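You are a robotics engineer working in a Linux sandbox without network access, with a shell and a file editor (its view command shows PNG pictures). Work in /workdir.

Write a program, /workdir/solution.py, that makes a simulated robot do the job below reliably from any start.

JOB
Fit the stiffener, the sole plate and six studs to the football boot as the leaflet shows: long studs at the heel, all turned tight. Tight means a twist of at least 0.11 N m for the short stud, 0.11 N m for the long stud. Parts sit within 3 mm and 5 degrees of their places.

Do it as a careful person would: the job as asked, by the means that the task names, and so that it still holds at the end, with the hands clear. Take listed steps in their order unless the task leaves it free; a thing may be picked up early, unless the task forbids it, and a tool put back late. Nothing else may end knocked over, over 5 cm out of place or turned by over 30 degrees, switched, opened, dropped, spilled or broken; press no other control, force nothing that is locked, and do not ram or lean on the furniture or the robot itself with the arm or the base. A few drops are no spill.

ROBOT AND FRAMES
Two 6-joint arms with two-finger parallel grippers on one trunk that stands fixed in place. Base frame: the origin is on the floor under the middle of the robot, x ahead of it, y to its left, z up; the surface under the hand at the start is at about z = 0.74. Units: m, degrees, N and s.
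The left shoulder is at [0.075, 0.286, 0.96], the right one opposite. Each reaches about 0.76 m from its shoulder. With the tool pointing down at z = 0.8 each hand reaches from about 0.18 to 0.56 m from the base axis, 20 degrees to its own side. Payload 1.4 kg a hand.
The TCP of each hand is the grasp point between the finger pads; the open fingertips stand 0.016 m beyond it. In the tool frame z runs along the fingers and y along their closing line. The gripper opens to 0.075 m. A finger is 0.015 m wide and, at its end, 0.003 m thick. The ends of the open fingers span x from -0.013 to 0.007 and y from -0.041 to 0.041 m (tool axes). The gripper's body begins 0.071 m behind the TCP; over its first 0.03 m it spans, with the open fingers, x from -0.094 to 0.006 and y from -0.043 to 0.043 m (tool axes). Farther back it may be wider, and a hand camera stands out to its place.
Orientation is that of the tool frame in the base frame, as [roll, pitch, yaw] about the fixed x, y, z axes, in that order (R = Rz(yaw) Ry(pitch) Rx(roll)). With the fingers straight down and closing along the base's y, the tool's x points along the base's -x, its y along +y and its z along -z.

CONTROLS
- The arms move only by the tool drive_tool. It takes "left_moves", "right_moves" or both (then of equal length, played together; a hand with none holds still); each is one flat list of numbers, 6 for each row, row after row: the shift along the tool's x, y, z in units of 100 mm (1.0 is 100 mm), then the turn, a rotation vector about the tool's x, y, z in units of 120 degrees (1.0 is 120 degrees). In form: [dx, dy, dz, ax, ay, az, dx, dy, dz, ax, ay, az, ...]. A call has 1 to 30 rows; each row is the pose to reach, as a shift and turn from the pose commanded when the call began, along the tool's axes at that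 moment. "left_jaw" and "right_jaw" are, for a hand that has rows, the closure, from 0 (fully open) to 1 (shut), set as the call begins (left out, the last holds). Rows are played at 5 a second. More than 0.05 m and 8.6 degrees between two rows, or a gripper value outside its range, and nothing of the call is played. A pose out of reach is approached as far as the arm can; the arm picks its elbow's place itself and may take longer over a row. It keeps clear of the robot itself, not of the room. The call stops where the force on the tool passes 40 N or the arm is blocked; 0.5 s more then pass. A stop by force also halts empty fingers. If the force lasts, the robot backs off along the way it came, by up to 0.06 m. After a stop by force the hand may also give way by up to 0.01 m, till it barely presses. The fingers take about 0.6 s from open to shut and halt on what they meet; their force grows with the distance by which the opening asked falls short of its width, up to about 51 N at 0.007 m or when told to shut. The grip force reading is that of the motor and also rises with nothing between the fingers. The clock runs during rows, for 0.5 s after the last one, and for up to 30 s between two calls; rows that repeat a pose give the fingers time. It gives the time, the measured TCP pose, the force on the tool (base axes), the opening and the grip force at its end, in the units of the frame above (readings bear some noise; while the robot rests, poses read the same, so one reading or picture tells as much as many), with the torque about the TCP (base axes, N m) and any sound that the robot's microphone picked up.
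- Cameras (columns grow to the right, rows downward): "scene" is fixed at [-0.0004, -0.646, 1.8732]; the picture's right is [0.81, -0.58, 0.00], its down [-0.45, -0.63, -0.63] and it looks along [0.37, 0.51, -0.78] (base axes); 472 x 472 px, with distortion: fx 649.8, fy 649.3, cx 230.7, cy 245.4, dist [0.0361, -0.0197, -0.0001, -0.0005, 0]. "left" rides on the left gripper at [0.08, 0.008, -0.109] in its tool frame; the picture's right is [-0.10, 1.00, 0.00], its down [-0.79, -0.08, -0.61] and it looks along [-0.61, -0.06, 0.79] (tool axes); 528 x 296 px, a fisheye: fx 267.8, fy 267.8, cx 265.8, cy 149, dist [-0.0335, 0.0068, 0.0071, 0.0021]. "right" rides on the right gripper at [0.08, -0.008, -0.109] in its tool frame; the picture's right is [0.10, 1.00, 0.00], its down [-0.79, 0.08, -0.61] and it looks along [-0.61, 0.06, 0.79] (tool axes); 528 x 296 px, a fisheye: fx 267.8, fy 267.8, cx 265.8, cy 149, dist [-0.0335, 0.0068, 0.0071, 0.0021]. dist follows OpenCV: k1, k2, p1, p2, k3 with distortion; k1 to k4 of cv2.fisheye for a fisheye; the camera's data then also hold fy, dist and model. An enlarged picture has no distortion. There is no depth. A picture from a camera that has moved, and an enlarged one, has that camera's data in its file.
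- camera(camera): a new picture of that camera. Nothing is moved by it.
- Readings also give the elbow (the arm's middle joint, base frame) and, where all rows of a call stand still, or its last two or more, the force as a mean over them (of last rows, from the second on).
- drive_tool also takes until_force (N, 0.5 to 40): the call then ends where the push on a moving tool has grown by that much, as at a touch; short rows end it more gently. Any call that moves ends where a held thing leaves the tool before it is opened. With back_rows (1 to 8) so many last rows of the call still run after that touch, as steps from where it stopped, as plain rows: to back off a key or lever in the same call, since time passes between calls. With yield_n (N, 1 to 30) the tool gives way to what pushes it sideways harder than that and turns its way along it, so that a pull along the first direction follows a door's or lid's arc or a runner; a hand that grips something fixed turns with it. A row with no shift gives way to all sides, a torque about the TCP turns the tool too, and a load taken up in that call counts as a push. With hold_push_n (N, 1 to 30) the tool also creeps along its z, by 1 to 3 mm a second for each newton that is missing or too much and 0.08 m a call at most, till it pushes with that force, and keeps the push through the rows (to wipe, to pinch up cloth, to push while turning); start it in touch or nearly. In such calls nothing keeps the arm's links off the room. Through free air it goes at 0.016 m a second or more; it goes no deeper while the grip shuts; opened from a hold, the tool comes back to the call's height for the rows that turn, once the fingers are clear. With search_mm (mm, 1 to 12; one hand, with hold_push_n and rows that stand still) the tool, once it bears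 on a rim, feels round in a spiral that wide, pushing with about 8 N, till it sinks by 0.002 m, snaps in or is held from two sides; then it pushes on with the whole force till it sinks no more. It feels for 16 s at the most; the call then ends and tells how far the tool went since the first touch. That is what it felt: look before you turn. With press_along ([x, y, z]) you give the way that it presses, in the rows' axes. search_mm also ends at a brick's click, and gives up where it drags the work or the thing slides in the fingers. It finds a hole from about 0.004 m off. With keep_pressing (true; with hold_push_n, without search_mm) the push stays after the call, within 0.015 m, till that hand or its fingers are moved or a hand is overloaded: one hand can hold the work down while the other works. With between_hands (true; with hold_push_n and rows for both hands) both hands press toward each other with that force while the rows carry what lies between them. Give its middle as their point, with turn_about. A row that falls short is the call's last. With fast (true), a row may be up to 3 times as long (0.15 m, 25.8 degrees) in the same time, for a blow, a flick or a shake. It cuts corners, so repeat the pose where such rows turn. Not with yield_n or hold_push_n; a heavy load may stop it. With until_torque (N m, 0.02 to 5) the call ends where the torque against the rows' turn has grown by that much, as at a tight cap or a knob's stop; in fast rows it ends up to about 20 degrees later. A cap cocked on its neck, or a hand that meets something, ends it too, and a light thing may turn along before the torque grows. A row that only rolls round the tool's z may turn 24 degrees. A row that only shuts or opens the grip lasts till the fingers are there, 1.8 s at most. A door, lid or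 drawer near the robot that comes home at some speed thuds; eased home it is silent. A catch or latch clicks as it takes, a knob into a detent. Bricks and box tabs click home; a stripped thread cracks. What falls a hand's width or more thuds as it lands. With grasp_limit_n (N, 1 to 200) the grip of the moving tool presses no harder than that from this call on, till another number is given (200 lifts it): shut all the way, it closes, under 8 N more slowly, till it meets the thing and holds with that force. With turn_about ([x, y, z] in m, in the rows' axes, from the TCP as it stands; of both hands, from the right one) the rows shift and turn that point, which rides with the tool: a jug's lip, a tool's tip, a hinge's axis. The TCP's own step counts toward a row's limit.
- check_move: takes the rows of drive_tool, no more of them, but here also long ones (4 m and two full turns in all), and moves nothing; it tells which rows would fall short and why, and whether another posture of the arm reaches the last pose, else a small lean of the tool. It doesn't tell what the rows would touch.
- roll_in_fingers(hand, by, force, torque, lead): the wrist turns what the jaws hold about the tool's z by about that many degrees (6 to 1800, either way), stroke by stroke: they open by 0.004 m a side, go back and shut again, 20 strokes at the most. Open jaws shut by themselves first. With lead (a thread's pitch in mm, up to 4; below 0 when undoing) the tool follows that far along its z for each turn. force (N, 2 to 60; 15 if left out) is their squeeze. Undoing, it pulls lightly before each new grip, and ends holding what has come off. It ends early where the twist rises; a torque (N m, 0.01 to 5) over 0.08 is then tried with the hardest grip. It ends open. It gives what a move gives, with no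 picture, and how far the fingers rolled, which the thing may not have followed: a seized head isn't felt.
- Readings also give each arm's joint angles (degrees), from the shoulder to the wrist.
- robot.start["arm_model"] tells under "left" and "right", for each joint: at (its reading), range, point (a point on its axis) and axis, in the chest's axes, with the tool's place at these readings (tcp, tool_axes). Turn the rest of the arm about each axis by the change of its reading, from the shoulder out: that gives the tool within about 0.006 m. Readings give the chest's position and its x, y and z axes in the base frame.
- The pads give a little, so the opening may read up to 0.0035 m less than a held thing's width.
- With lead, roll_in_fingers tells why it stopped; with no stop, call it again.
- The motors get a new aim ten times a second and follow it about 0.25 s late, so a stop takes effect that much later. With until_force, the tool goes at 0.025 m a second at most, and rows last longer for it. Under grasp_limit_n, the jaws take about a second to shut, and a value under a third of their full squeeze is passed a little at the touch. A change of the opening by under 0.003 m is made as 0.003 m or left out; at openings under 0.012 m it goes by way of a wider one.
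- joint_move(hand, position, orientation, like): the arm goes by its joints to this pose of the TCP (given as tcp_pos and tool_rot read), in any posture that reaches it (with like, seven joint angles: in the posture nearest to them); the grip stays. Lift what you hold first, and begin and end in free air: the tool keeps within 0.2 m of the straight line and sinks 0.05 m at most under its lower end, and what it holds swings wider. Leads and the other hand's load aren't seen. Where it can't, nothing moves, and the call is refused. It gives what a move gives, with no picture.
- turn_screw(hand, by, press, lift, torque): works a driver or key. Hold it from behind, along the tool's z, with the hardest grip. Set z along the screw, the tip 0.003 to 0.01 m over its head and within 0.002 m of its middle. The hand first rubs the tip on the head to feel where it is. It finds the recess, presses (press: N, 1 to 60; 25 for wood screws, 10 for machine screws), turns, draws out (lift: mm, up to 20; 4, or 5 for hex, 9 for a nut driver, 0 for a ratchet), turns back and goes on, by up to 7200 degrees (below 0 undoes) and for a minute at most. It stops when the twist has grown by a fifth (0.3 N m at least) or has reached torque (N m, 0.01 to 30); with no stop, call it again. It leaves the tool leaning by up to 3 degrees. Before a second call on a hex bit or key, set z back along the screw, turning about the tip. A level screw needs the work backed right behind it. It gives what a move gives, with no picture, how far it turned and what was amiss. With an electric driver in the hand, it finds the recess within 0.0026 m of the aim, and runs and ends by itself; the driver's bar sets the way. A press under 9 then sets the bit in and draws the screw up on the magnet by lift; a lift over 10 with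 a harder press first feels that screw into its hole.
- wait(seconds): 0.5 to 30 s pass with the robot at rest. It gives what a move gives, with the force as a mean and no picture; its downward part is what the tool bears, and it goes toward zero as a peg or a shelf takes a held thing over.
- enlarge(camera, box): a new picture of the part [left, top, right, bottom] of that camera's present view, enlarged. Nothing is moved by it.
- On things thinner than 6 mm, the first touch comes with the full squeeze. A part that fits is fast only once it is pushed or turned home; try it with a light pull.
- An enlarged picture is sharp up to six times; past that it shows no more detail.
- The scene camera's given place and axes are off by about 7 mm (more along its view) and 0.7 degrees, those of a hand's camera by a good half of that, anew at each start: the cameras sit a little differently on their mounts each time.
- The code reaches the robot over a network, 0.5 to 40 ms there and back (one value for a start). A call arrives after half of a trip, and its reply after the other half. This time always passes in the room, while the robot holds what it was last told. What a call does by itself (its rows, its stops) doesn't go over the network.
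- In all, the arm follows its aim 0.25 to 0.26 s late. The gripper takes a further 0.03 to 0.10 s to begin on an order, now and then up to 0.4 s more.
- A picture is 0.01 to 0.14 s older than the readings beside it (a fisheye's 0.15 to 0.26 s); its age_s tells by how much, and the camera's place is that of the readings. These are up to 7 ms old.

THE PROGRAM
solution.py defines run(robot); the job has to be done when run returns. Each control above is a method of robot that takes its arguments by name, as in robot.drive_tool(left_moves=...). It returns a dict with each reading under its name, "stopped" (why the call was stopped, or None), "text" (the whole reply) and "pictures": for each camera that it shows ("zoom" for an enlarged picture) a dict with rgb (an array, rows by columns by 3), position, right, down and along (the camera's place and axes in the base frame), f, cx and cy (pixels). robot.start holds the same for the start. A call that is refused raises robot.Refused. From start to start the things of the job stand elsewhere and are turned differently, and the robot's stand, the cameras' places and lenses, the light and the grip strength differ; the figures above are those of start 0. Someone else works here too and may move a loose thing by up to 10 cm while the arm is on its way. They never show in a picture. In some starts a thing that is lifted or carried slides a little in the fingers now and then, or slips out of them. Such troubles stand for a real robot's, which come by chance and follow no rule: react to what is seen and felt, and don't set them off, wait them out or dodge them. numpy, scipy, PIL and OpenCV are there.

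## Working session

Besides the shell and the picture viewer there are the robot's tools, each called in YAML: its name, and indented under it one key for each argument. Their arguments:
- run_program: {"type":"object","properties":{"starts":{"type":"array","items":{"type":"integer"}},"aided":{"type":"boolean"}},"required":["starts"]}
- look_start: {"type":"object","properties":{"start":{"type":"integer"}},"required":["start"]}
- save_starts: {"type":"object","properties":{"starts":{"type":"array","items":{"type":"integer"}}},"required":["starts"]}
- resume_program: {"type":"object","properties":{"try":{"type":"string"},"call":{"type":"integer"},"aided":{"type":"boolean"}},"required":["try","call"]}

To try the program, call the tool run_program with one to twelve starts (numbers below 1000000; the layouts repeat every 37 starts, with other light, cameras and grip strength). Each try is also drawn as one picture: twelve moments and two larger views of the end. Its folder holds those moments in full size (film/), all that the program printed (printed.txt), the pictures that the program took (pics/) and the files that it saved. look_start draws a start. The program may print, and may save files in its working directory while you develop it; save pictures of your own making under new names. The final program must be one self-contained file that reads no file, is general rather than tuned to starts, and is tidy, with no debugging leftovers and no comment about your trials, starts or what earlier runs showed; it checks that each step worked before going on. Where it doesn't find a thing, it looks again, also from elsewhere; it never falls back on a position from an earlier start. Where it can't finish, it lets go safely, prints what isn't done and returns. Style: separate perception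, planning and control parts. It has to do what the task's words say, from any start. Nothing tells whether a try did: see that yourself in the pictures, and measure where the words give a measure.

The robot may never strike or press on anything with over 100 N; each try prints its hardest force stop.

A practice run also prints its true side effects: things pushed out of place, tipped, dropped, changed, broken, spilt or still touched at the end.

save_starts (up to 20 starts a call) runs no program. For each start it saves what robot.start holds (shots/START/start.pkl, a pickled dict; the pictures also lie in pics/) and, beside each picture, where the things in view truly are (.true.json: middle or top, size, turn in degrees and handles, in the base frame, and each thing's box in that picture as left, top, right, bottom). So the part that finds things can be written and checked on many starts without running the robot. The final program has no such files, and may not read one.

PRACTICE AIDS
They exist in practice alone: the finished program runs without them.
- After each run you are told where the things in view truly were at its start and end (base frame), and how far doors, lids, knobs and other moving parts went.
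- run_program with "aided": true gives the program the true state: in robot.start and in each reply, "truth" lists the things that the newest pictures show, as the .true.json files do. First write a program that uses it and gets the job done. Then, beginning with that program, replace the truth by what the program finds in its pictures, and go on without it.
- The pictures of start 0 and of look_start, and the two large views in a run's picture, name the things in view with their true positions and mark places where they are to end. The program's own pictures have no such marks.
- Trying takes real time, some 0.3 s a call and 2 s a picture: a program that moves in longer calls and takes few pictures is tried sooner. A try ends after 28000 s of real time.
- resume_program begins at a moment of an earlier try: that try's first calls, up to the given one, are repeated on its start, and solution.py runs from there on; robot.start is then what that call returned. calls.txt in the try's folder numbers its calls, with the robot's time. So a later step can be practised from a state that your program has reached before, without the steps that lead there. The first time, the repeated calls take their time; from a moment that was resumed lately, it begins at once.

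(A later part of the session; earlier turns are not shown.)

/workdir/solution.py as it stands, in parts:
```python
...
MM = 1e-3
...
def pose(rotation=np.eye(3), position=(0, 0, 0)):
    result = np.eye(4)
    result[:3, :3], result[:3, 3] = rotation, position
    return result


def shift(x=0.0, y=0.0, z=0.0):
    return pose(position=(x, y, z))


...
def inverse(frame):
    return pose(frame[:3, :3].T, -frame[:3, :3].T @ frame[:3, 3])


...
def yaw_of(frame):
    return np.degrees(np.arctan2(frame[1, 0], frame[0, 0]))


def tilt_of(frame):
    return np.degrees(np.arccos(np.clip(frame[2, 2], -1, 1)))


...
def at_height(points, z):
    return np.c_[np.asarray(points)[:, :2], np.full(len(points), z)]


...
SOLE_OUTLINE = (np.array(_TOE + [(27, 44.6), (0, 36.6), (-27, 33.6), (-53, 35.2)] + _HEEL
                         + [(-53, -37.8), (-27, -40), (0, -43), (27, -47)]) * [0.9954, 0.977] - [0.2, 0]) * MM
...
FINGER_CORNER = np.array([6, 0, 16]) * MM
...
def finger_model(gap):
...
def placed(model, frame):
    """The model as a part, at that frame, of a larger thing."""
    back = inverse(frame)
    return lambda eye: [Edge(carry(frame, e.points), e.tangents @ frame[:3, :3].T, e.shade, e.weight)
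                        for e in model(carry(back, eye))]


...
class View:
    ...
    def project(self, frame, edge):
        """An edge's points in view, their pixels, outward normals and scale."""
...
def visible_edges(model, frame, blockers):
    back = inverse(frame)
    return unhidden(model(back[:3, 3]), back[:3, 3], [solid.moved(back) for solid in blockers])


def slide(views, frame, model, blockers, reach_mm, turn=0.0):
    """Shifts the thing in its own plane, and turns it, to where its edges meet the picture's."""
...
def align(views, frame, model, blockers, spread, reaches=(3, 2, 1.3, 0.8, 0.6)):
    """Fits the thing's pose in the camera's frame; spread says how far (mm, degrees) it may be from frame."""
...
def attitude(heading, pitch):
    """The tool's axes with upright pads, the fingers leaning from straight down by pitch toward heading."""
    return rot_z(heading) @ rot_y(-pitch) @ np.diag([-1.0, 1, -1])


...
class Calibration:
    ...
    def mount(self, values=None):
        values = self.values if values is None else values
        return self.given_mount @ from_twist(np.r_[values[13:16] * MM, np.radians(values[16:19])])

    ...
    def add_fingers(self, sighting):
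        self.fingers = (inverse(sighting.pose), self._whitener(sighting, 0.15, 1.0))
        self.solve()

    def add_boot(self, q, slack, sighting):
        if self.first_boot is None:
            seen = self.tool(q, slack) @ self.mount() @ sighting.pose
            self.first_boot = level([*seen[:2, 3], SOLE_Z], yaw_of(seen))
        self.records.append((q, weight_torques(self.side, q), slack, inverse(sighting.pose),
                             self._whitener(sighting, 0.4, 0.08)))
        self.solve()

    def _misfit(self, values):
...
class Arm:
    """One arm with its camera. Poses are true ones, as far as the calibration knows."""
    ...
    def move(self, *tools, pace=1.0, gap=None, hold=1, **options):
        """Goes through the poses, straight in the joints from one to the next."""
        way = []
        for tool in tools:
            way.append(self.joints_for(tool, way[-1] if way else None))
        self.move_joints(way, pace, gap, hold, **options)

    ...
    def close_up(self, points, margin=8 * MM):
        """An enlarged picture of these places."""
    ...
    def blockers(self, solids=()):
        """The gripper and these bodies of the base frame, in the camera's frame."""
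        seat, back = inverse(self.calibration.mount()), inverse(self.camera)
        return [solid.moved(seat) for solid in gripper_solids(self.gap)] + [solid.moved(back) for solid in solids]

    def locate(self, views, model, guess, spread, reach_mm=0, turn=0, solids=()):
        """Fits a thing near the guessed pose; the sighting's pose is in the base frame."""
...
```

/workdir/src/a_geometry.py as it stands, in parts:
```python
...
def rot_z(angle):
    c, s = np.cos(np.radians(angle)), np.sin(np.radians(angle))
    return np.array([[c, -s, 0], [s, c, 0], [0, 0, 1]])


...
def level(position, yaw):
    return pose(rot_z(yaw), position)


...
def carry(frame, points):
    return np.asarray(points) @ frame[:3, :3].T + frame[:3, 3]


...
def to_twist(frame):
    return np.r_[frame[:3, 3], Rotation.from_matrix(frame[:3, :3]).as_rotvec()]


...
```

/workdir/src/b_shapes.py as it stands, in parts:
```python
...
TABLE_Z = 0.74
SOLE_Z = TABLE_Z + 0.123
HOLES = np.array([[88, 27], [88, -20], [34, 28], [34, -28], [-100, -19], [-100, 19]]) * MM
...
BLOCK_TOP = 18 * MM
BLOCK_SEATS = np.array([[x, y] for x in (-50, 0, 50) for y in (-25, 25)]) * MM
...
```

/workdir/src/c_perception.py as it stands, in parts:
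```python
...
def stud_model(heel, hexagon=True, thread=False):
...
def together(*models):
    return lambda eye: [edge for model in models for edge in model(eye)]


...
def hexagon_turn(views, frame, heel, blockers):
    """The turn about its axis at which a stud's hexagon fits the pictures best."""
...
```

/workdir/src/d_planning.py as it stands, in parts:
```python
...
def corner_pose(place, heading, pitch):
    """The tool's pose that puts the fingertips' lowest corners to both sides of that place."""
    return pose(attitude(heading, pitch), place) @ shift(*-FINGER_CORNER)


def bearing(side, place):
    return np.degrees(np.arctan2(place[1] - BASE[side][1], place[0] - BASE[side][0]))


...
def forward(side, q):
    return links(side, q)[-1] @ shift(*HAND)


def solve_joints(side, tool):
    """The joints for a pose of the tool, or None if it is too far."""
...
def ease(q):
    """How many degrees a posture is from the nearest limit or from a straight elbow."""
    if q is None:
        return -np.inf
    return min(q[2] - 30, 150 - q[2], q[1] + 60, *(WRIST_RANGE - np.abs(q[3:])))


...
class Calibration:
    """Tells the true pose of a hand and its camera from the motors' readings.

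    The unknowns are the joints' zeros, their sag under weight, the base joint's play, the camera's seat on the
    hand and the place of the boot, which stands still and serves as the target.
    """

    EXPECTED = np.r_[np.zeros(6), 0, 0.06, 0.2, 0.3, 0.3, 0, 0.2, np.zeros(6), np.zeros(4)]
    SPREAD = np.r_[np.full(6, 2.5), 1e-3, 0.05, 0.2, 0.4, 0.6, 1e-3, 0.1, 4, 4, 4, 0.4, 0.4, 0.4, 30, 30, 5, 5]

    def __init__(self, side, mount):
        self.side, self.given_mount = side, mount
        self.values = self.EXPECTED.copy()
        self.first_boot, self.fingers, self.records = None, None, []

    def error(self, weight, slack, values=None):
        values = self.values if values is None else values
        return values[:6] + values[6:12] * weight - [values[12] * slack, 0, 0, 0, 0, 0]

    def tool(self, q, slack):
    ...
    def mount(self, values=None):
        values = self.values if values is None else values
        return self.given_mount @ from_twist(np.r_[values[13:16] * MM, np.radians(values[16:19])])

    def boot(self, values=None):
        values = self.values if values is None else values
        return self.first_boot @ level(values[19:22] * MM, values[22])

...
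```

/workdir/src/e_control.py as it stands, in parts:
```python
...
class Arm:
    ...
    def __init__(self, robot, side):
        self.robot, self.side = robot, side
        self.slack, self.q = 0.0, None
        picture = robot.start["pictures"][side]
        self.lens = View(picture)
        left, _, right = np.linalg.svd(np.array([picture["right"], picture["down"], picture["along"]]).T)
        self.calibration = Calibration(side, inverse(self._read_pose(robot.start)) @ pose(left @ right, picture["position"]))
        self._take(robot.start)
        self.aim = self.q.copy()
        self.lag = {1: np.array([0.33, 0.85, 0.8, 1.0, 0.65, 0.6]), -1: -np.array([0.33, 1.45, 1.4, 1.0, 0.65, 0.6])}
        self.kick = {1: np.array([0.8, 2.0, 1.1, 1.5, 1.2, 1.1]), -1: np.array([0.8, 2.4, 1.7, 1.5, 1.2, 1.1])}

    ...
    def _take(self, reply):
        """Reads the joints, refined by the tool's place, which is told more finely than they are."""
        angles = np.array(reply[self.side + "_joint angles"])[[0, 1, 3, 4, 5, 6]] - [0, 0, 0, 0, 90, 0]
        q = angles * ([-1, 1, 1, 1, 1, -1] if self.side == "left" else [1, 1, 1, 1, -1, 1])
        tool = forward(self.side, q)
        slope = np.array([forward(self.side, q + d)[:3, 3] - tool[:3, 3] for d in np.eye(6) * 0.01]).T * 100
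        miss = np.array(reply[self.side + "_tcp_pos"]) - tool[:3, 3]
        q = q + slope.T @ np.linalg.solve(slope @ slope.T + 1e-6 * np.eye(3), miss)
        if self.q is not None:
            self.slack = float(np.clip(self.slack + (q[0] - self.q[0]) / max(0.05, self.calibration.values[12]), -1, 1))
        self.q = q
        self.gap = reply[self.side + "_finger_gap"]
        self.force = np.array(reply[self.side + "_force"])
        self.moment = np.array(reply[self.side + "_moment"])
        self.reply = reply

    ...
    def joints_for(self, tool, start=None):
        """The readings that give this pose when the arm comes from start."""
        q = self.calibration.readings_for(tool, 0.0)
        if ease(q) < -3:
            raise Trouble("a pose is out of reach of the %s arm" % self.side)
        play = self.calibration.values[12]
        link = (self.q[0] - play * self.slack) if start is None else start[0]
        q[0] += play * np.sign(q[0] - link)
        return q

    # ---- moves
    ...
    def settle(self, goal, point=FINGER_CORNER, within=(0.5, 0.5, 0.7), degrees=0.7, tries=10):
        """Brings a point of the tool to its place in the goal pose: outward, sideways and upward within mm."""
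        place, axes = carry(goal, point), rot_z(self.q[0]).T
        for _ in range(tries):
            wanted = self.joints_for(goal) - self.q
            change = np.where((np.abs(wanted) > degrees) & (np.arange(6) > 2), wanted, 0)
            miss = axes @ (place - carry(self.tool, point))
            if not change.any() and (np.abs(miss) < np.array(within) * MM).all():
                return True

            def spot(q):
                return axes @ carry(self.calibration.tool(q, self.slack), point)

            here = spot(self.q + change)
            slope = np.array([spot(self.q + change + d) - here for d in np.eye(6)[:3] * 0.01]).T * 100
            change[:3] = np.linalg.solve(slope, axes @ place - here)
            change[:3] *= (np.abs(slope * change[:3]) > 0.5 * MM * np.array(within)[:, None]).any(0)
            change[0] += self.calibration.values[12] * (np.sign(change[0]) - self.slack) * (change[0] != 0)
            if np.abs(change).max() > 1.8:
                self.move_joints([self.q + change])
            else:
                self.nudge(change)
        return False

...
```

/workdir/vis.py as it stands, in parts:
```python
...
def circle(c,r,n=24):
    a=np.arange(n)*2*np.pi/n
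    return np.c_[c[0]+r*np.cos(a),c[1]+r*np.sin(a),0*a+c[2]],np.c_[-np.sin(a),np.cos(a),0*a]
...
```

View /workdir/v/a.png

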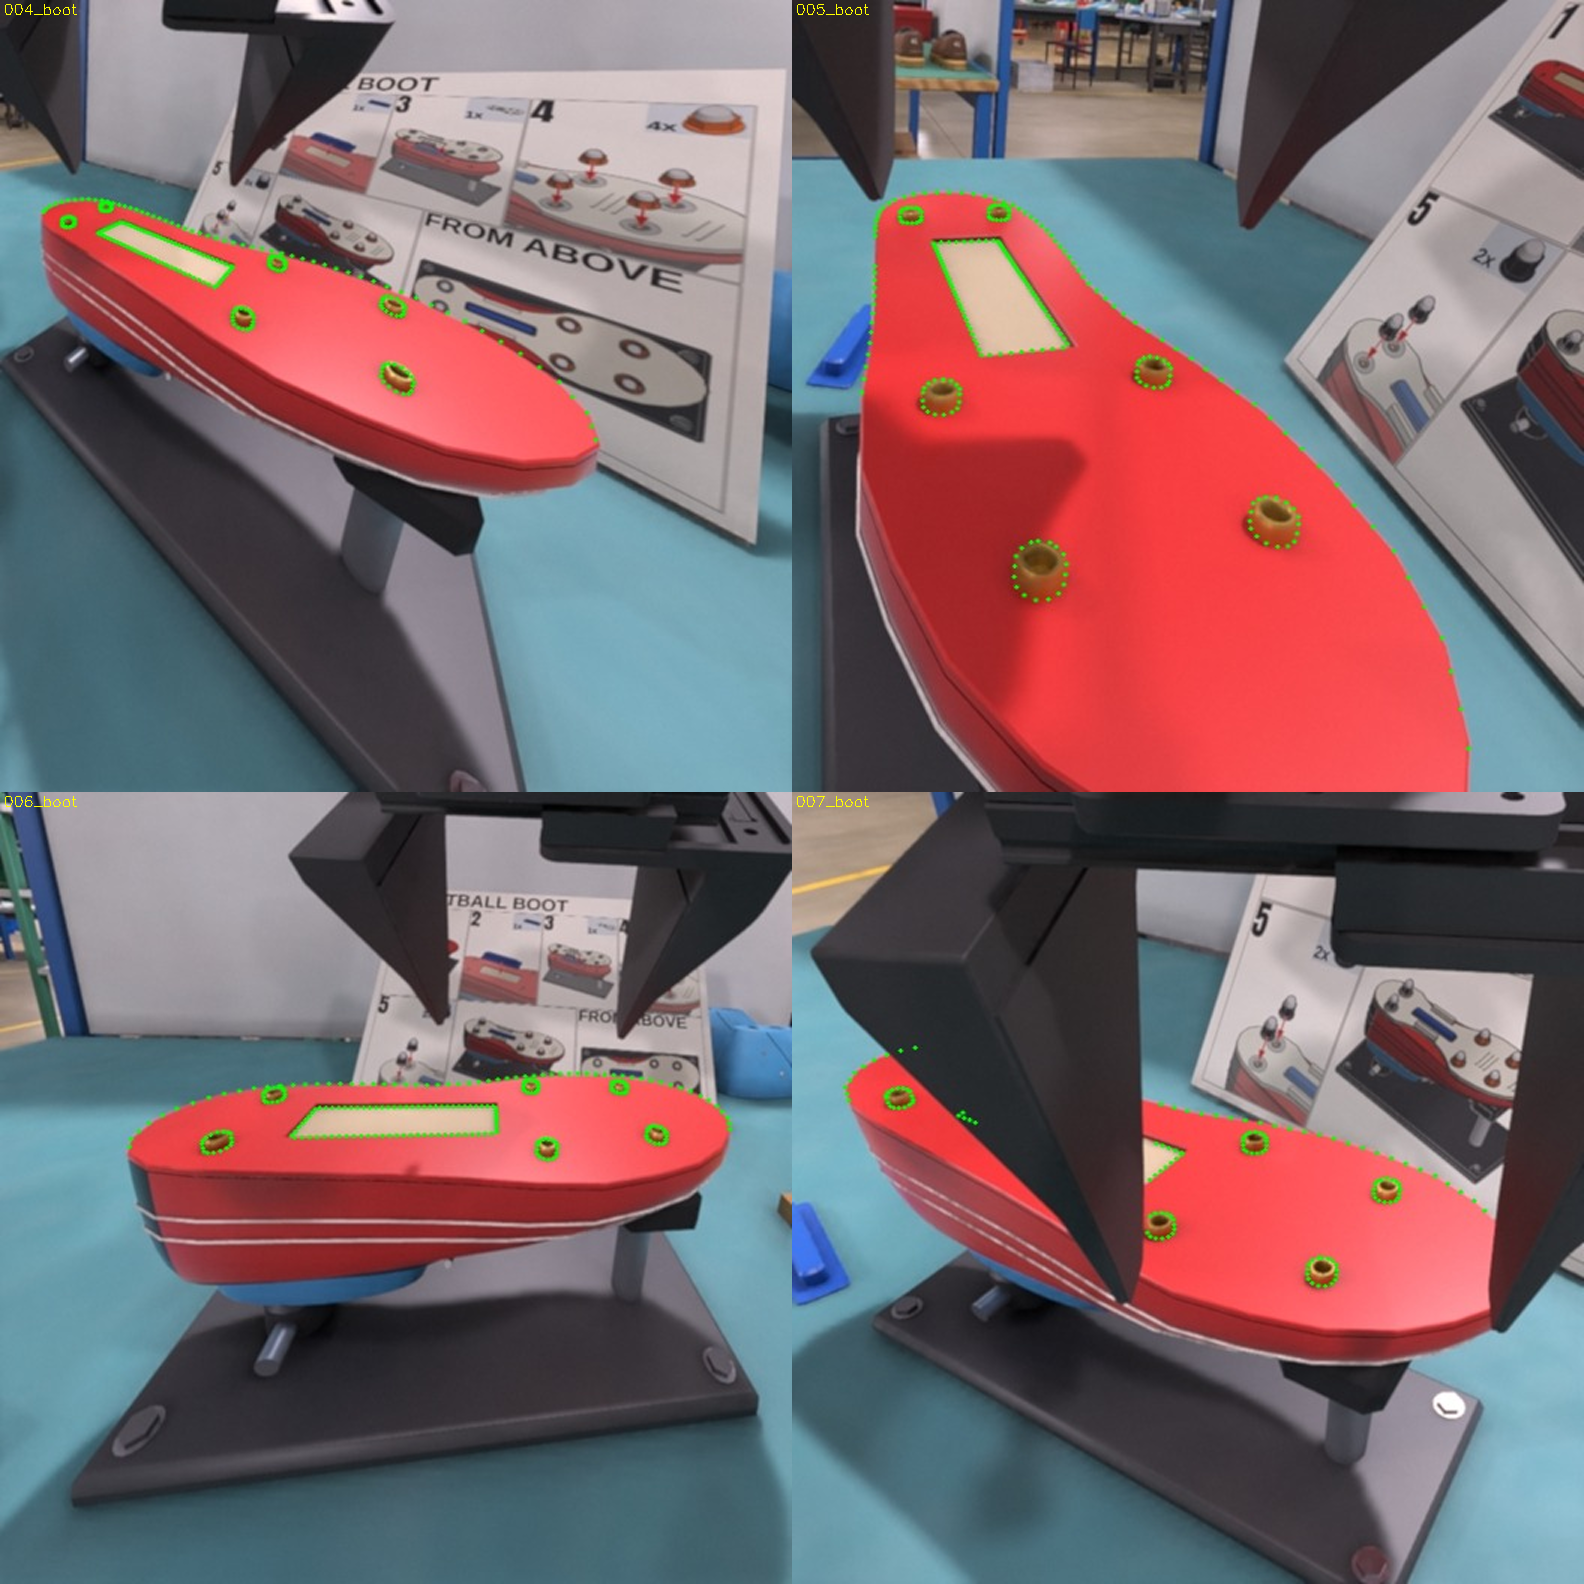

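```bash
cd /workdir; head -12 runs/013_start1/calls.txt | cut -c1-260; wc -l runs/013_start1/calls.txt; ls runs/013_start1/pics | head; python - <<'E'
import sys; sys.path.insert(0,'.')
exec(''.join(open('src/'+f).read() for f in ['a_geometry.py','b_shapes.py','c_perception.py','d_planning.py']))
np.set_printoptions(precision=0,suppress=True,linewidth=200)
boot=level((.533,0.002,SOLE_Z),-90)
for side in ('right','left'):
  for h in HOLES:
    p=carry(boot,[*h,0.006])
    out=[]
    for pitch in (25,30,35,40,45,50):
        ok=[hd for hd in range(-120,121,2) if (lambda q: q is not None and q[2]>=52 and ease(q)>=3)(solve_joints(side,corner_pose(p,hd,pitch)))]
        out.append('%d:%s'%(pitch,(ok[0],ok[-1]) if ok else '-'))
    print(side,h*1e3,'bearing %.0f'%bearing(side,p),' '.join(out))
E
```

```text
1 1.6 s drive_tool
2 1.6 s enlarge
3 1.6 s enlarge
4 3.0 s drive_tool
5 3.0 s enlarge
6 3.1 s enlarge
7 7.1 s drive_tool
8 7.1 s enlarge
9 9.2 s drive_tool
10 9.2 s enlarge
11 12.4 s drive_tool
12 12.4 s enlarge
112 runs/013_start1/calls.txt
000_left.json
000_left.png
000_right.json
000_right.png
000_scene.json
000_scene.png
002_zoom.json
002_zoom.png
003_zoom.json
003_zoom.png
right [88. 27.] bearing 23 25:- 30:(-16, 64) 35:(-28, 74) 40:(-34, 80) 45:(-38, 84) 50:(-42, 88)
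right [ 88. -20.] bearing 25 25:(-40, 92) 30:(-46, 96) 35:(-48, 98) 40:(-50, 100) 45:(-50, 102) 50:(-50, 102)
right [34. 28.] bearing 28 25:- 30:- 35:(-8, 64) 40:(-18, 74) 45:(-24, 80) 50:(-28, 86)
right [ 34. -28.] bearing 31 25:(-16, 78) 30:(-28, 90) 35:(-34, 96) 40:(-36, 98) 45:(-38, 100) 50:(-40, 102)
right [-100.  -19.] bearing 42 25:- 30:- 35:- 40:(22, 60) 45:(6, 76) 50:(-2, 86)
right [-100.   19.] bearing 39 25:- 30:- 35:- 40:- 45:(32, 48) 50:(10, 68)
left [88. 27.] bearing -38 25:- 30:- 35:- 40:- 45:(-52, -24) 50:(-68, -6)
left [ 88. -20.] bearing -40 25:- 30:- 35:- 40:(-70, -10) 45:(-82, 0) 50:(-88, 8)
left [34. 28.] bearing -34 25:- 30:- 35:- 40:(-58, -10) 45:(-72, 4) 50:(-80, 12)
left [ 34. -28.] bearing -37 25:- 30:(-64, -8) 35:(-82, 8) 40:(-90, 16) 45:(-94, 20) 50:(-98, 24)
left [-100.  -19.] bearing -24 25:(-94, 48) 30:(-98, 50) 35:(-100, 52) 40:(-100, 54) 45:(-102, 54) 50:(-102, 54)
left [-100.   19.] bearing -22 25:(-56, 12) 30:(-74, 30) 35:(-80, 38) 40:(-86, 42) 45:(-88, 44) 50:(-90, 46)
```

```bash
cd /workdir; cat > dbg.py <<'E'

import pickle, time, os, base64, io
np.set_printoptions(precision=2, suppress=True, linewidth=220)
_N = [0]
STATE = None
LOG = []
def show(arm, views, tag, *things):
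    """things: (model, base pose)"""
    back = inverse(arm.camera)
    for view in views:
        im = view.rgb.astype(np.uint8).copy()
        for model, frame in things:
            for edge in visible_edges(model, back @ frame, arm.blockers()):
                for p in view.project(back @ frame, edge)[1]:
                    cv2.circle(im, tuple(int(round(v * 16)) for v in p), 12, (0, 255, 0), -1, cv2.LINE_AA, 4)
        _N[0] += 1
        cv2.imwrite('o%03d_%s.jpg' % (_N[0], tag), im[::-1, ::-1, ::-1], [cv2.IMWRITE_JPEG_QUALITY, 92])
def fmt(T):
    return '%s yaw %.1f tilt %.1f' % (T[:3, 3] * 1e3, yaw_of(T), tilt_of(T))
class Counted:
    def __init__(self, robot):
        self.r, self.n, self.start, self.Refused, self.truth = robot, 0, robot.start, robot.Refused, {}
    def __getattr__(self, name):
        f = getattr(self.r, name)
        def call(**k):
            r = f(**k); self.n += 1
            if r.get('truth'): self.truth = r['truth']
            return r
        return call
class _P(pickle.Pickler):
    def persistent_id(self, o):
        if isinstance(o, Counted): return 'robot'
        if isinstance(o, type) and o.__name__ in globals() and globals()[o.__name__] is o and o.__module__ == __name__: return 'c:' + o.__name__
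        if isinstance(o, np.ndarray) and o.size > 50000: return 'big'
def checkpoint(name, robot, state):
    b = io.BytesIO(); _P(b).dump((state, robot.n))
    open('ck_%s.pkl' % name, 'wb').write(b.getvalue()); print('CHECKPOINT', name, robot.n)
def restore(robot):
    class U(pickle.Unpickler):
        def persistent_load(self, p):
            return robot if p == 'robot' else None if p == 'big' else globals()[p[2:]]
    state, robot.n = U(io.BytesIO(base64.b64decode(STATE))).load()
    return state
_play = Arm.play
def _logged(self, aims, gap=None, **options):
    q, aim = self.q.copy(), self.aim.copy()
    try:
        _play(self, aims, gap, **options)
    finally:
        with open('moves.pkl', 'ab') as f:
            pickle.dump(dict(side=self.side, q0=q, aim0=aim, aims=np.array(aims), q=self.q.copy(), gap=self.gap, t=self.reply['t'], force=self.force, moment=self.moment, options=options), f)
Arm.play = _logged
def truth(robot, word):
    t = robot.truth; t = t.get('things', t) if isinstance(t, dict) else t
    return [x for x in t if word in x['name']]
E
cat > build.sh <<'E'
#!/bin/bash
# usage: [CK=runs/.../ck_x.pkl] build.sh [extra files]  -> solution.py
cat src/[a-z]_*.py "$@" > solution.py
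if [ -n "$CK" ]; then echo "STATE = '$(base64 -w0 $CK)'" >> solution.py; fi
python -c "import ast;ast.parse(open('solution.py').read())"
E
cat > common.py <<'E'

def calibrate_fingers(arm):
    tips = [carry(arm.tool, [0, s * arm.gap / 2, 0.008]) for s in (-1, 1)]
    views = [arm.close_up([tip], 15 * MM) for tip in tips]
    model = finger_model(arm.gap)
    corner = shift(*FINGER_CORNER)
    seat = inverse(arm.calibration.mount())
    facing = pose(position=(seat @ corner)[:3, 3])
    frame = slide(views, facing, placed(model, inverse(facing) @ seat), [], 11) @ inverse(facing) @ seat
    s = align(views, frame, model, [], (6, 6, 6, .5, .5, .5), (4, 3, 2, 1.3, .8, .5))
    arm.calibration.add_fingers(s)
    print('fingers', s.support, s.count, arm.calibration.values[13:19])

def boot_views(arm, guess):
    return [arm.close_up(carry(guess, at_height(HOLES[:4], 0)), 20 * MM), arm.close_up(carry(guess, [[-.11, -.02, 0], [-.11, .02, 0], [.014, 0, 0]]), 15 * MM)]

def calibrate(arm, boot):
    k = 1 if arm.side == 'left' else -1
    shots = []
    # along the boot, across, swing, pitch, height
    for n, (x, y, swing, pitch, z) in enumerate([(.02, -.06, 0, 22, .08), (.06, -.03, 45, 33, .05), (.06, -.03, -45, 33, .05), (0, 0, -30, 46, .04), (0, 0, 30, 46, .04),
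                                   (.08, 0, 0, 40, .04), (-.06, -.01, 0, 48, .04), (.04, -.07, 20, 25, .07), (0.05, -.02, -20, 38, .03)]):
        place = carry(boot, [-k * x, y, z])
        arm.move(corner_pose(place, bearing(arm.side, place) + swing, pitch), hold=2)
        guess = arm.calibration.boot() if arm.calibration.first_boot is not None else boot
        views = boot_views(arm, guess) if n > 1 else [arm.close_up(carry(guess, at_height(SOLE_OUTLINE, 0)), 10 * MM)]
        s = arm.locate(views, boot_model, guess, (10, 10, 10, 4, 4, 4), 25 if n < 3 else 8, 5 if n < 3 else 1)
        for _ in range(2):
            if s.support < .8:
                s = arm.locate(views, boot_model, s.pose, (10, 10, 10, 4, 4, 4), 5, 1)
        print('boot', fmt(s.pose), round(s.support, 2), s.count, arm.q, round(arm.slack, 1))
        show(arm, views, 'boot', (boot_model, s.pose))
        shots.append((views, arm.q.copy(), arm.slack, inverse(arm.camera) @ s.pose, arm.blockers()))
        if s.support > .5:
            arm.calibration.add_boot(arm.q, arm.slack, s._replace(pose=inverse(arm.camera) @ s.pose))
    print('   ', arm.calibration.values)
    print(arm.calibration._misfit(arm.calibration.values)[23:].reshape(-1, 6))
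    pickle.dump([([v.__dict__ | {'rgb': v.rgb.astype(np.uint8)} for v in s[0]], *s[1:4]) for s in shots], open('shots_%s.pkl' % arm.side, 'wb'))

def park(a):
    k = 1 if a.side == 'left' else -1
    a.move(pose(attitude(k * 20, 0), (0.25, k * 0.45, 1.0)))
E
cat > exp2.py <<'E'

def run(robot):
    robot = Counted(robot)
    arms = {s: Arm(robot, s) for s in ('left', 'right')}
    for a in arms.values():
        park(a); calibrate_fingers(a)
    boot = level((.535, 0, SOLE_Z), -90)
    for a in arms.values():
        calibrate(a, boot)
        a.move(shift(z=.05) @ a.tool); park(a)
    checkpoint('cal', robot, arms)
    print(os.path.exists('/workdir/exp2.py'), os.getcwd())
E
./build.sh dbg.py common.py exp2.py
```

```text
(no output)
```

run_program:
  starts: [1]
  aided: true

```text
start 1: the program ran to its end; ended at 62 s after 60 calls; force stops 0; side effects: none; picture: runs/014_start1/film.png
truly, at the start (base frame, m): stiffener middle [0.495, 0.224, 0.746], turned -111.0 degrees; sole plate middle [0.362, 0.278, 0.746], turned -75.0 degrees; short stud middle [0.51, -0.268, 0.763], turned -97.0 degrees; short stud middle [0.499, -0.367, 0.763], turned -97.0 degrees; short stud middle [0.56, -0.274, 0.763], turned -97.0 degrees; short stud middle [0.554, -0.323, 0.763], turned -97.0 degrees; long stud middle [0.505, -0.317, 0.765], turned -97.0 degrees; long stud middle [0.548, -0.373, 0.765], turned -97.0 degrees
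truly, at the end (base frame, m): stiffener middle [0.495, 0.224, 0.746], turned -111.0 degrees; sole plate middle [0.362, 0.278, 0.746], turned -75.0 degrees; short stud middle [0.51, -0.268, 0.763], turned -97.0 degrees; short stud middle [0.499, -0.367, 0.763], turned -97.0 degrees; short stud middle [0.56, -0.274, 0.763], turned -97.0 degrees; short stud middle [0.554, -0.323, 0.763], turned -97.0 degrees; long stud middle [0.505, -0.317, 0.765], turned -97.0 degrees; long stud middle [0.548, -0.373, 0.765], turned -97.0 degrees; stud block middle [0.529, -0.32, 0.749], turned -97.0 degrees
 25.88 -30.51] -1.0
boot [527.31   4.73 863.21] yaw -90.6 tilt 0.1 0.82 273 [-25.49  29.77  86.21  23.02   1.1   -4.2 ] 1.0
boot [530.82   4.18 864.96] yaw -89.8 tilt 0.4 0.84 198 [-38.89  37.77  77.54  15.24   1.    -3.8 ] -1.0
boot [529.11   5.01 863.27] yaw -89.5 tilt 0.4 0.88 235 [-34.75  34.2   65.73  55.23   9.92 -23.19] 1.0
boot [531.42   3.35 863.84] yaw -90.3 tilt 0.3 0.85 268 [-26.35  31.98  83.96  27.87 -13.11  14.9 ] 1.0
    [ 0.69  0.77 -1.06  0.41 -0.88  3.68  0.   -0.02  0.16  0.31  1.86  0.    0.07  1.02  2.48  6.11  0.26 -0.3   0.11  1.41  4.5   1.28 -3.3 ]
[[ 0.08  0.31  0.02 -0.2  -0.2   0.18]
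 [ 2.83 -2.95  1.53  0.72  1.35  0.77]
 [ 0.83 -0.8  -1.75 -1.63  2.9  -2.02]
 [ 0.74  0.06  0.06 -0.11 -0.08  3.99]
 [-3.89  0.07  1.22  0.46  2.23 -1.47]
 [-3.85  1.87 -0.45 -0.22  0.26 -3.1 ]
 [-0.26  3.05 -0.65 -0.28 -1.69  3.62]
 [-0.68 -1.37  0.99  0.18 -2.7  -1.85]
 [ 0.91  0.14  0.65  1.24 -0.66 -1.43]
 [ 0.64  0.19 -1.94 -0.56  0.5   4.14]]
boot [531.26 -16.02 849.05] yaw -89.3 tilt 4.1 0.57 136 [34.95 43.64 45.58 65.82  0.48  0.2 ] 1.0
boot [529.29  -0.16 861.04] yaw -88.9 tilt 1.7 0.89 219 [ 23.46  39.3   65.91  52.31  22.79 -45.4 ] -1.0
boot [539.63   4.13 864.49] yaw -89.2 tilt 0.3 0.89 227 [ 33.83  38.7   66.89  54.39 -27.19  44.4 ] 1.0
boot [541.73   4.95 863.98] yaw -89.1 tilt 0.0 0.86 221 [ 38.63  38.07  76.47  27.49 -26.99  25.2 ] 1.0
boot [540.39   2.02 863.34] yaw -89.6 tilt 0.8 0.92 356 [ 27.28  38.66  74.84  28.31  22.29 -27.7 ] -1.0
boot [544.91   2.14 862.97] yaw -90.1 tilt 0.3 0.97 311 [25.6  29.43 87.79 25.28 -2.4  -1.2 ] -1.0
boot [544.11   4.88 861.02] yaw -89.5 tilt 0.3 0.79 217 [38.75 37.43 77.89 18.38 -2.49 -0.7 ] 1.0
boot [539.98   3.74 859.73] yaw -89.4 tilt 0.8 0.86 253 [ 31.8   33.87  66.78  57.5    6.6  -20.5 ] -1.0
boot [542.02   5.2  862.39] yaw -89.8 tilt 0.4 0.84 224 [ 32.49  32.2   84.23  30.13 -16.51  17.5 ] 1.0
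    [ -0.65  -0.61   0.98  -3.15   2.58   1.03   0.     0.09  -0.1    0.26   0.47  -0.     0.04   1.09  -2.65   0.68   0.71  -0.23  -0.12 -19.74  10.34  -2.94  -0.36]
[[ 0.02 -0.02 -0.05 -0.39 -0.44  0.31]
 [-1.76 -6.31 -0.75 -3.93 -0.04  0.9 ]
 [ 1.12 -0.42 -2.77 -0.61 -1.03 -2.93]
 [-0.11  0.8   1.33  0.43 -2.56  0.96]
 [ 1.1   0.38 -1.07  0.1   0.06 -4.65]
 [-0.25  1.04  2.23  2.9   0.18 -1.23]
 [-3.44 -1.64  0.72 -0.78  1.    4.2 ]
 [ 0.07 -0.08  0.4  -0.78  1.78  1.27]
 [-0.15  3.07  2.87  5.25 -0.45 -1.5 ]
 [ 2.56 -0.2  -3.49 -2.55 -0.01  1.54]]
CHECKPOINT cal 60
True /workdir/runs/014_start1
```

```bash
cd /workdir; cat > lib.py <<'E'
import glob,pickle,io,base64
exec(''.join(open(f).read() for f in sorted(glob.glob('/workdir/src/[a-z]_*.py'))+['/workdir/dbg.py']))
def load_ck(path):
    class U(pickle.Unpickler):
        def persistent_load(self, p):
            return None if p in('robot','big') else globals()[p[2:]]
    return U(open(path,'rb')).load()[0]
def load_moves(path):
    out=[]
    with open(path,'rb') as f:
        while True:
            try: out.append(pickle.load(f))
            except EOFError: return out
E
cat > an11.py <<'E'
from lib import *
arms=load_ck('runs/014_start1/ck_cal.pkl')
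for s,a in arms.items():
    c=a.calibration; print(s,c.values)
    last=None
    for q,w,slack,unseen,wh in c.records:
        tool=c.boot()@unseen@inverse(c.mount())
        true=solve_joints(s,tool)
        print(q,'slack %4.1f'%slack,'err',true-q-c.values[:6],'w',w[1:5], 'sd',np.sqrt(np.diag(np.linalg.inv(wh.T@wh)))*[1e3,1e3,1e3,57,57,57])
E
python an11.py
```

```text
left [ 0.69  0.77 -1.06  0.41 -0.88  3.68  0.   -0.02  0.16  0.31  1.86  0.    0.07  1.02  2.48  6.11  0.26 -0.3   0.11  1.41  4.5   1.28 -3.3 ]
[-34.81  43.52  46.09  65.68  -0.5   -0.3 ] slack -1.0 err [-0.38 -0.27  0.71  0.36  0.58 -0.38] w [10.72  5.19  0.51  0.01] sd [0.41 0.44 0.45 0.33 0.22 0.16]
[-33.08  39.14  65.47  51.55  23.5  -44.91] slack  1.0 err [ 0.07  0.42 -0.2   0.84 -0.64  0.62] w [10.42  5.35  0.53 -0.13] sd [0.45 0.53 0.49 0.39 0.23 0.27]
[-23.9   39.34  64.34  52.12 -23.3   41.6 ] slack  1.0 err [-0.16 -0.38  1.05 -0.01  0.44 -0.44] w [10.44  5.35  0.53  0.13] sd [0.44 0.41 0.42 0.13 0.1  0.09]
[-27.13  37.51  76.07  25.17 -24.2   23.  ] slack -1.0 err [ 0.19 -0.38  0.92  0.58  0.25  0.35] w [10.54  5.65  0.9   0.14] sd [0.41 0.41 0.41 0.12 0.1  0.09]
[-38.75  36.83  76.58  25.37  25.88 -30.51] slack -1.0 err [ 0.39 -0.5   1.4  -0.17 -0.78  0.51] w [10.47  5.66  0.9  -0.14] sd [0.41 0.41 0.41 0.13 0.1  0.12]
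[-25.49  29.77  86.21  23.02   1.1   -4.2 ] slack  1.0 err [-0.05 -0.09  0.72  0.37  0.17 -0.32] w [ 9.6   5.62  0.9  -0.  ] sd [0.42 0.43 0.42 0.12 0.1  0.1 ]
[-38.89  37.77  77.54  15.24   1.    -3.8 ] slack -1.0 err [ 0.19 -0.67  1.61 -0.12 -0.4   0.05] w [10.72  5.8   1.08 -0.  ] sd [0.41 0.42 0.41 0.13 0.1  0.11]
[-34.75  34.2   65.73  55.23   9.92 -23.19] slack  1.0 err [-0.05 -0.53  1.43 -0.35 -0.17  0.17] w [ 9.85  5.34  0.53 -0.04] sd [0.41 0.43 0.42 0.14 0.11 0.12]
[-26.35  31.98  83.96  27.87 -13.11  14.9 ] slack  1.0 err [-0.23 -0.22  0.87  0.36  0.59 -0.45] w [9.76 5.51 0.79 0.08] sd [0.44 0.43 0.42 0.13 0.1  0.11]
right [ -0.65  -0.61   0.98  -3.15   2.58   1.03   0.     0.09  -0.1    0.26   0.47  -0.     0.04   1.09  -2.65   0.68   0.71  -0.23  -0.12 -19.74  10.34  -2.94  -0.36]
[34.95 43.64 45.58 65.82  0.48  0.2 ] slack  1.0 err [-0.31  3.17 -5.07  3.53  0.93  0.  ] w [10.73  5.19  0.52 -0.  ] sd [0.41 0.47 0.49 0.36 0.17 0.16]
[ 23.46  39.3   65.91  52.31  22.79 -45.4 ] slack -1.0 err [ 0.09  0.86 -0.35 -0.   -0.32  0.31] w [10.4   5.32  0.49 -0.12] sd [0.46 0.42 0.43 0.17 0.11 0.11]
[ 33.83  38.7   66.89  54.39 -27.19  44.4 ] slack  1.0 err [ 0.01  1.07 -1.01  0.42 -0.07 -0.15] w [10.27  5.25  0.42  0.17] sd [0.4  0.42 0.41 0.15 0.11 0.12]
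[ 38.63  38.07  76.47  27.49 -26.99  25.2 ] slack  1.0 err [ 0.07  1.16 -0.99  0.67 -0.42  0.51] w [10.51  5.56  0.82  0.17] sd [0.4  0.42 0.4  0.13 0.09 0.12]
[ 27.28  38.66  74.84  28.31  22.29 -27.7 ] slack -1.0 err [ 0.12  0.63 -0.16 -0.26 -0.3   0.05] w [10.61  5.6   0.84 -0.13] sd [0.42 0.41 0.41 0.12 0.09 0.09]
[25.6  29.43 87.79 25.28 -2.4  -1.2 ] slack -1.0 err [ 0.06  0.99 -0.78  0.22  0.39 -0.2 ] w [9.46 5.51 0.82 0.02] sd [0.43 0.43 0.42 0.12 0.09 0.1 ]
[38.75 37.43 77.89 18.38 -2.49 -0.7 ] slack  1.0 err [-0.16  0.82 -0.49  0.21  0.34 -0.01] w [10.62  5.74  1.01  0.02] sd [0.4  0.42 0.41 0.13 0.09 0.11]
[ 31.8   33.87  66.78  57.5    6.6  -20.5 ] slack -1.0 err [ 0.27  0.25  0.45 -0.88 -0.56  0.17] w [ 9.74  5.27  0.45 -0.02] sd [0.42 0.43 0.43 0.14 0.1  0.1 ]
[ 32.49  32.2   84.23  30.13 -16.51  17.5 ] slack  1.0 err [-0.29  1.04 -0.7   0.32  0.46 -0.24] w [9.71 5.43 0.73 0.1 ] sd [0.41 0.44 0.41 0.13 0.09 0.11]
```

```bash
cd /workdir; cat > an11.py <<'E'
from lib import *
import sys
run=sys.argv[1]
arms=load_ck(run+'/ck_cal.pkl'); M=load_moves(run+'/moves.pkl')
for s,a in arms.items():
    c=a.calibration
    Q=np.array([M[0]['q0']*0]+[m['q'] for m in M if m['side']==s])
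    def slacks(b):
        sl=np.zeros(6); out=[sl]
        for p,q in zip(Q,Q[1:]):
            sl=np.clip(sl+(q-p)/np.maximum(b,.02),-1,1); out.append(sl)
        return out
    idx=[int(np.argmin(np.abs(Q-r[0]).sum(1))) for r in c.records]
    for variant in ('none','play','play156','play1456'):
        mask={'none':np.zeros(6),'play':np.ones(6),'play156':np.array([1,0,0,0,1,1.]),'play1456':np.array([1,0,0,1,1,1.])}[variant]
        def mis(x):
            v=x[:23].copy(); v[12]=0; b=x[23:]*mask; sl=slacks(b)
            seat=inverse(c.mount(v)); P=[(x[:23]-c.EXPECTED)/c.SPREAD,(x[23:]-.2)/.3,c.fingers[1]@to_twist(c.fingers[0]@seat)]
            for (q,w,_,unseen,wh),i in zip(c.records[1:],idx[1:]):
                tool=forward(s,q+c.error(w,0,v)-b*sl[i])
                P.append(wh@to_twist(unseen@seat@inverse(tool)@c.boot(v)))
            return np.concatenate(P)
        r=least_squares(mis,np.r_[c.values,np.full(6,.2)],loss='soft_l1',f_scale=2)
        print(s,variant,'cost %.1f'%r.cost,'off',r.x[:6],'sag',r.x[6:12],'play',r.x[23:]*mask,'mount',r.x[13:19],'boot',fmt(c.boot(r.x[:23])))
        if variant=='play': print(r.fun[35:].reshape(-1,6))
E
python an11.py runs/014_start1
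```

```text
left none cost 69.7 off [ 0.71 -0.75  0.62  0.22 -0.92  3.82] sag [-0.    0.02  0.11  0.21  2.32  0.  ] play [0. 0. 0. 0. 0. 0.] mount [ 1.06  2.4   6.07  0.22 -0.31  0.05] boot [526.95   6.47 865.68] yaw -90.0 tilt 0.0
left play cost 31.2 off [ 0.65 -0.13 -0.09  0.31 -0.81  3.17] sag [-0.    0.03  0.05  0.31  0.5   0.  ] play [ 0.12  0.01 -0.05  0.03  0.21  0.3 ] mount [ 0.74  2.81  6.22  0.4  -0.19  0.3 ] boot [529.57   3.86 865.65] yaw -89.4 tilt 0.0
[[ 1.33  0.07 -0.72 -1.17  1.3  -0.98]
 [ 0.54 -0.99 -0.11 -0.15 -0.23  1.08]
 [-1.68 -0.31  2.26 -0.12  0.19 -0.13]
 [-2.04  0.8  -0.11 -0.22 -0.42 -1.83]
 [-0.33  1.   -0.24 -0.02  0.13  0.16]
 [ 1.06 -0.87  0.19  0.77  0.72 -5.59]
 [-0.25  0.21 -0.27  0.98 -1.85  1.46]
 [ 0.9   0.23 -0.61  0.31  1.31  1.48]]
left play156 cost 35.7 off [ 0.66  0.    0.18 -0.   -0.85  3.34] sag [ 0.   -0.    0.08  0.4   0.61  0.  ] play [0.1  0.   0.   0.   0.21 0.29] mount [ 0.77  2.72  6.21  0.36 -0.19  0.22] boot [528.91   4.45 864.88] yaw -89.5 tilt 0.0
left play1456 cost 34.1 off [ 0.66 -0.08  0.1   0.23 -0.86  3.31] sag [0.   0.01 0.07 0.29 0.63 0.  ] play [0.1  0.   0.   0.06 0.21 0.3 ] mount [ 0.74  2.73  6.21  0.37 -0.19  0.26] boot [528.94   4.37 865.45] yaw -89.5 tilt 0.0
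right none cost 67.0 off [-0.65 -1.58  1.61 -3.72  2.55  1.11] sag [ 0.    0.09  0.11 -0.06  0.6  -0.  ] play [0. 0. 0. 0. 0. 0.] mount [ 1.22 -2.74  0.75  0.66 -0.29 -0.17] boot [537.7    1.79 858.82] yaw -89.8 tilt 0.0
right play cost 25.2 off [-0.61  0.56 -1.81 -2.42  2.49  1.14] sag [-0.    0.06  0.12  0.27  0.32 -0.  ] play [ 0.17  0.04 -0.04  0.11  0.34  0.15] mount [ 1.54 -3.23  0.65  0.46 -0.43 -0.17] boot [544.06   5.78 859.72] yaw -89.9 tilt 0.0
[[-0.55  0.41 -1.04 -0.43  0.16 -1.42]
 [-0.62 -0.43  1.   -0.25 -2.13  0.34]
 [-0.78  0.29  0.69 -0.11 -0.26 -2.85]
 [ 0.92 -0.93  0.29  1.01 -0.76  1.35]
 [ 0.29  1.28  0.8   0.21  1.    0.21]
 [ 0.19  0.17 -0.21 -0.94  0.72 -0.1 ]
 [-0.75 -0.22  0.08  2.13  0.02  0.19]
 [ 1.55 -0.48 -2.58 -2.07  0.76  0.52]]
right play156 cost 41.2 off [-0.64  0.95 -0.78 -2.98  2.58  0.99] sag [-0.    0.02  0.04  0.38  0.26 -0.  ] play [0.16 0.   0.   0.   0.35 0.13] mount [ 1.48 -3.3   0.68  0.43 -0.4  -0.18] boot [543.48   5.33 857.54] yaw -89.7 tilt 0.0
right play1456 cost 28.3 off [-0.62  0.88 -0.85 -2.46  2.58  1.04] sag [-0.    0.04 -0.04  0.1   0.31 -0.  ] play [0.17 0.   0.   0.17 0.34 0.14] mount [ 1.77 -3.18  0.67  0.48 -0.53 -0.17] boot [544.13   5.94 859.05] yaw -89.8 tilt 0.0
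```

```bash
cd /workdir; python - <<'E'
import re
p='src/d_planning.py'; s=open(p).read()
s=s.replace("""the base joint's play, the camera's seat""","""their play, the camera's seat""")
s=s.replace("""    EXPECTED = np.r_[np.zeros(6), 0, 0.06, 0.2, 0.3, 0.3, 0, 0.2, np.zeros(6), np.zeros(4)]
    SPREAD = np.r_[np.full(6, 2.5), 1e-3, 0.05, 0.2, 0.4, 0.6, 1e-3, 0.1, 4, 4, 4, 0.4, 0.4, 0.4, 30, 30, 5, 5]
""","""    EXPECTED = np.r_[np.zeros(6), 0, 0.05, 0.1, 0.3, 0.4, 0, 0.16, 0.02, 0.02, 0.1, 0.25, 0.22, np.zeros(10)]
    SPREAD = np.r_[np.full(6, 2.0), 1e-3, 0.04, 0.1, 0.25, 0.4, 1e-3, 0.06, 0.02, 0.02, 0.08, 0.1, 0.1,
                   4, 4, 4, 0.4, 0.4, 0.4, 30, 30, 2.5, 5]
""")
s=s.replace("""        return values[:6] + values[6:12] * weight - [values[12] * slack, 0, 0, 0, 0, 0]
""","""        return values[:6] + values[6:12] * weight - values[12:18] * slack

    @property
    def play(self):
        return np.maximum(self.values[12:18], 0.02)
""")
s=s.replace("values[13:16] * MM, np.radians(values[16:19])","values[18:21] * MM, np.radians(values[21:24])")
s=s.replace("level(values[19:22] * MM, values[22])","level(values[24:27] * MM, values[27])")
open(p,'w').write(s)
p='src/e_control.py'; s=open(p).read()
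s=s.replace("self.slack, self.q = 0.0, None","self.slack, self.q = np.zeros(6), None")
s=s.replace("self.slack = float(np.clip(self.slack + (q[0] - self.q[0]) / max(0.05, self.calibration.values[12]), -1, 1))","self.slack = np.clip(self.slack + (q - self.q) / self.calibration.play, -1, 1)")
s=s.replace("""        play = self.calibration.values[12]
        link = (self.q[0] - play * self.slack) if start is None else start[0]
        q[0] += play * np.sign(q[0] - link)
        return q
""","""        play = self.calibration.play
        return q + play * np.sign(q - (self.q - play * self.slack if start is None else start))
""")
s=s.replace("change[0] += self.calibration.values[12] * (np.sign(change[0]) - self.slack) * (change[0] != 0)","change[:3] += (self.calibration.play * (np.sign(change) - self.slack) * (change != 0))[:3]")
s=s.replace("""            here = spot(self.q + change)
""","""            here = spot(self.q + change - self.calibration.play * (np.sign(change) - self.slack) * (change != 0))
""")
s=s.replace("""            slope = np.array([spot(self.q + change + d) - here for d in np.eye(6)[:3] * 0.01]).T * 100
""","""            slope = np.array([spot(self.q + d) - spot(self.q) for d in np.eye(6)[:3] * 0.01]).T * 100
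""")
open(p,'w').write(s)
s=open('common.py').read()
s=s.replace("values[13:19]","values[18:24]").replace("round(arm.slack, 1)","arm.slack").replace("[23:]","[34:]").replace("if s.support > .5:","if s.support > .5 and n:")
s=s.replace("guess = arm.calibration.boot() if arm.calibration.first_boot is not None else boot","guess = arm.calibration.boot() if n > 1 else s.pose if n else boot")
s=s.replace("    pickle.dump([([v.__dict__","    if 0: pickle.dump([([v.__dict__")
open('common.py','w').write(s)
E
cat > exp2.py <<'E'

def run(robot):
    robot = Counted(robot)
    arms = {s: Arm(robot, s) for s in ('left', 'right')}
    for a in arms.values():
        park(a); calibrate_fingers(a)
    boot = level((.535, 0, SOLE_Z), -90)
    for a in arms.values():
        calibrate(a, boot)
        a.move(shift(z=.05) @ a.tool); park(a)
    checkpoint('cal', robot, arms)
    a = arms['right']
    block = level((.529, -.32, TABLE_Z), -97)
    studs = [carry(block, [*s, BLOCK_TOP]) for s in BLOCK_SEATS]
    heel = [False, False, True, False, False, True]
    model = together(*[placed(stud_model(h, False), shift(*s, BLOCK_TOP)) for s, h in zip(BLOCK_SEATS, heel)])
    for place, hd, pitch in ((block[:3, 3] + [0, 0, .11], 0, 25), (block[:3, 3] + [0, 0, .07], 20, 40), (studs[0] + [0, 0, .03], 20, 40)):
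        a.move(corner_pose(place, hd, pitch), hold=2)
        views = [a.close_up(studs, 35 * MM)]
        s = a.locate(views, model, block, (10, 10, 10, 2, 2, 4), 25, 3)
        print('block', fmt(s.pose), s.support, s.count, a.q)
        show(a, views, 'block', (model, s.pose))
        if s.support > .5: block = s.pose
        studs = [carry(block, [*s, BLOCK_TOP]) for s in BLOCK_SEATS]
        for k in range(6):
            views = [a.close_up([studs[k] + [0, 0, .006]], 14 * MM)]
            s = a.locate(views, stud_model(heel[k], False), pose(block[:3, :3], studs[k]), (3, 3, 3, .3, .3, .1))
            ang = hexagon_turn(views, inverse(a.camera) @ s.pose, heel[k], a.blockers())
            s2 = a.locate(views, stud_model(heel[k]), s.pose @ pose(rot_z(ang)), (3, 3, 3, .3, .3, 5))
            print(k, (s.pose[:3, 3] - studs[k]) * 1e3, round(s.support, 2), ang, (s2.pose[:3, 3] - studs[k]) * 1e3, round(yaw_of(s2.pose) % 60, 1), round(s2.support, 2))
            show(a, views, 'stud', (stud_model(heel[k]), s2.pose))
    checkpoint('block', robot, arms)
E
./build.sh dbg.py common.py exp2.py
```

```text
(no output)
```

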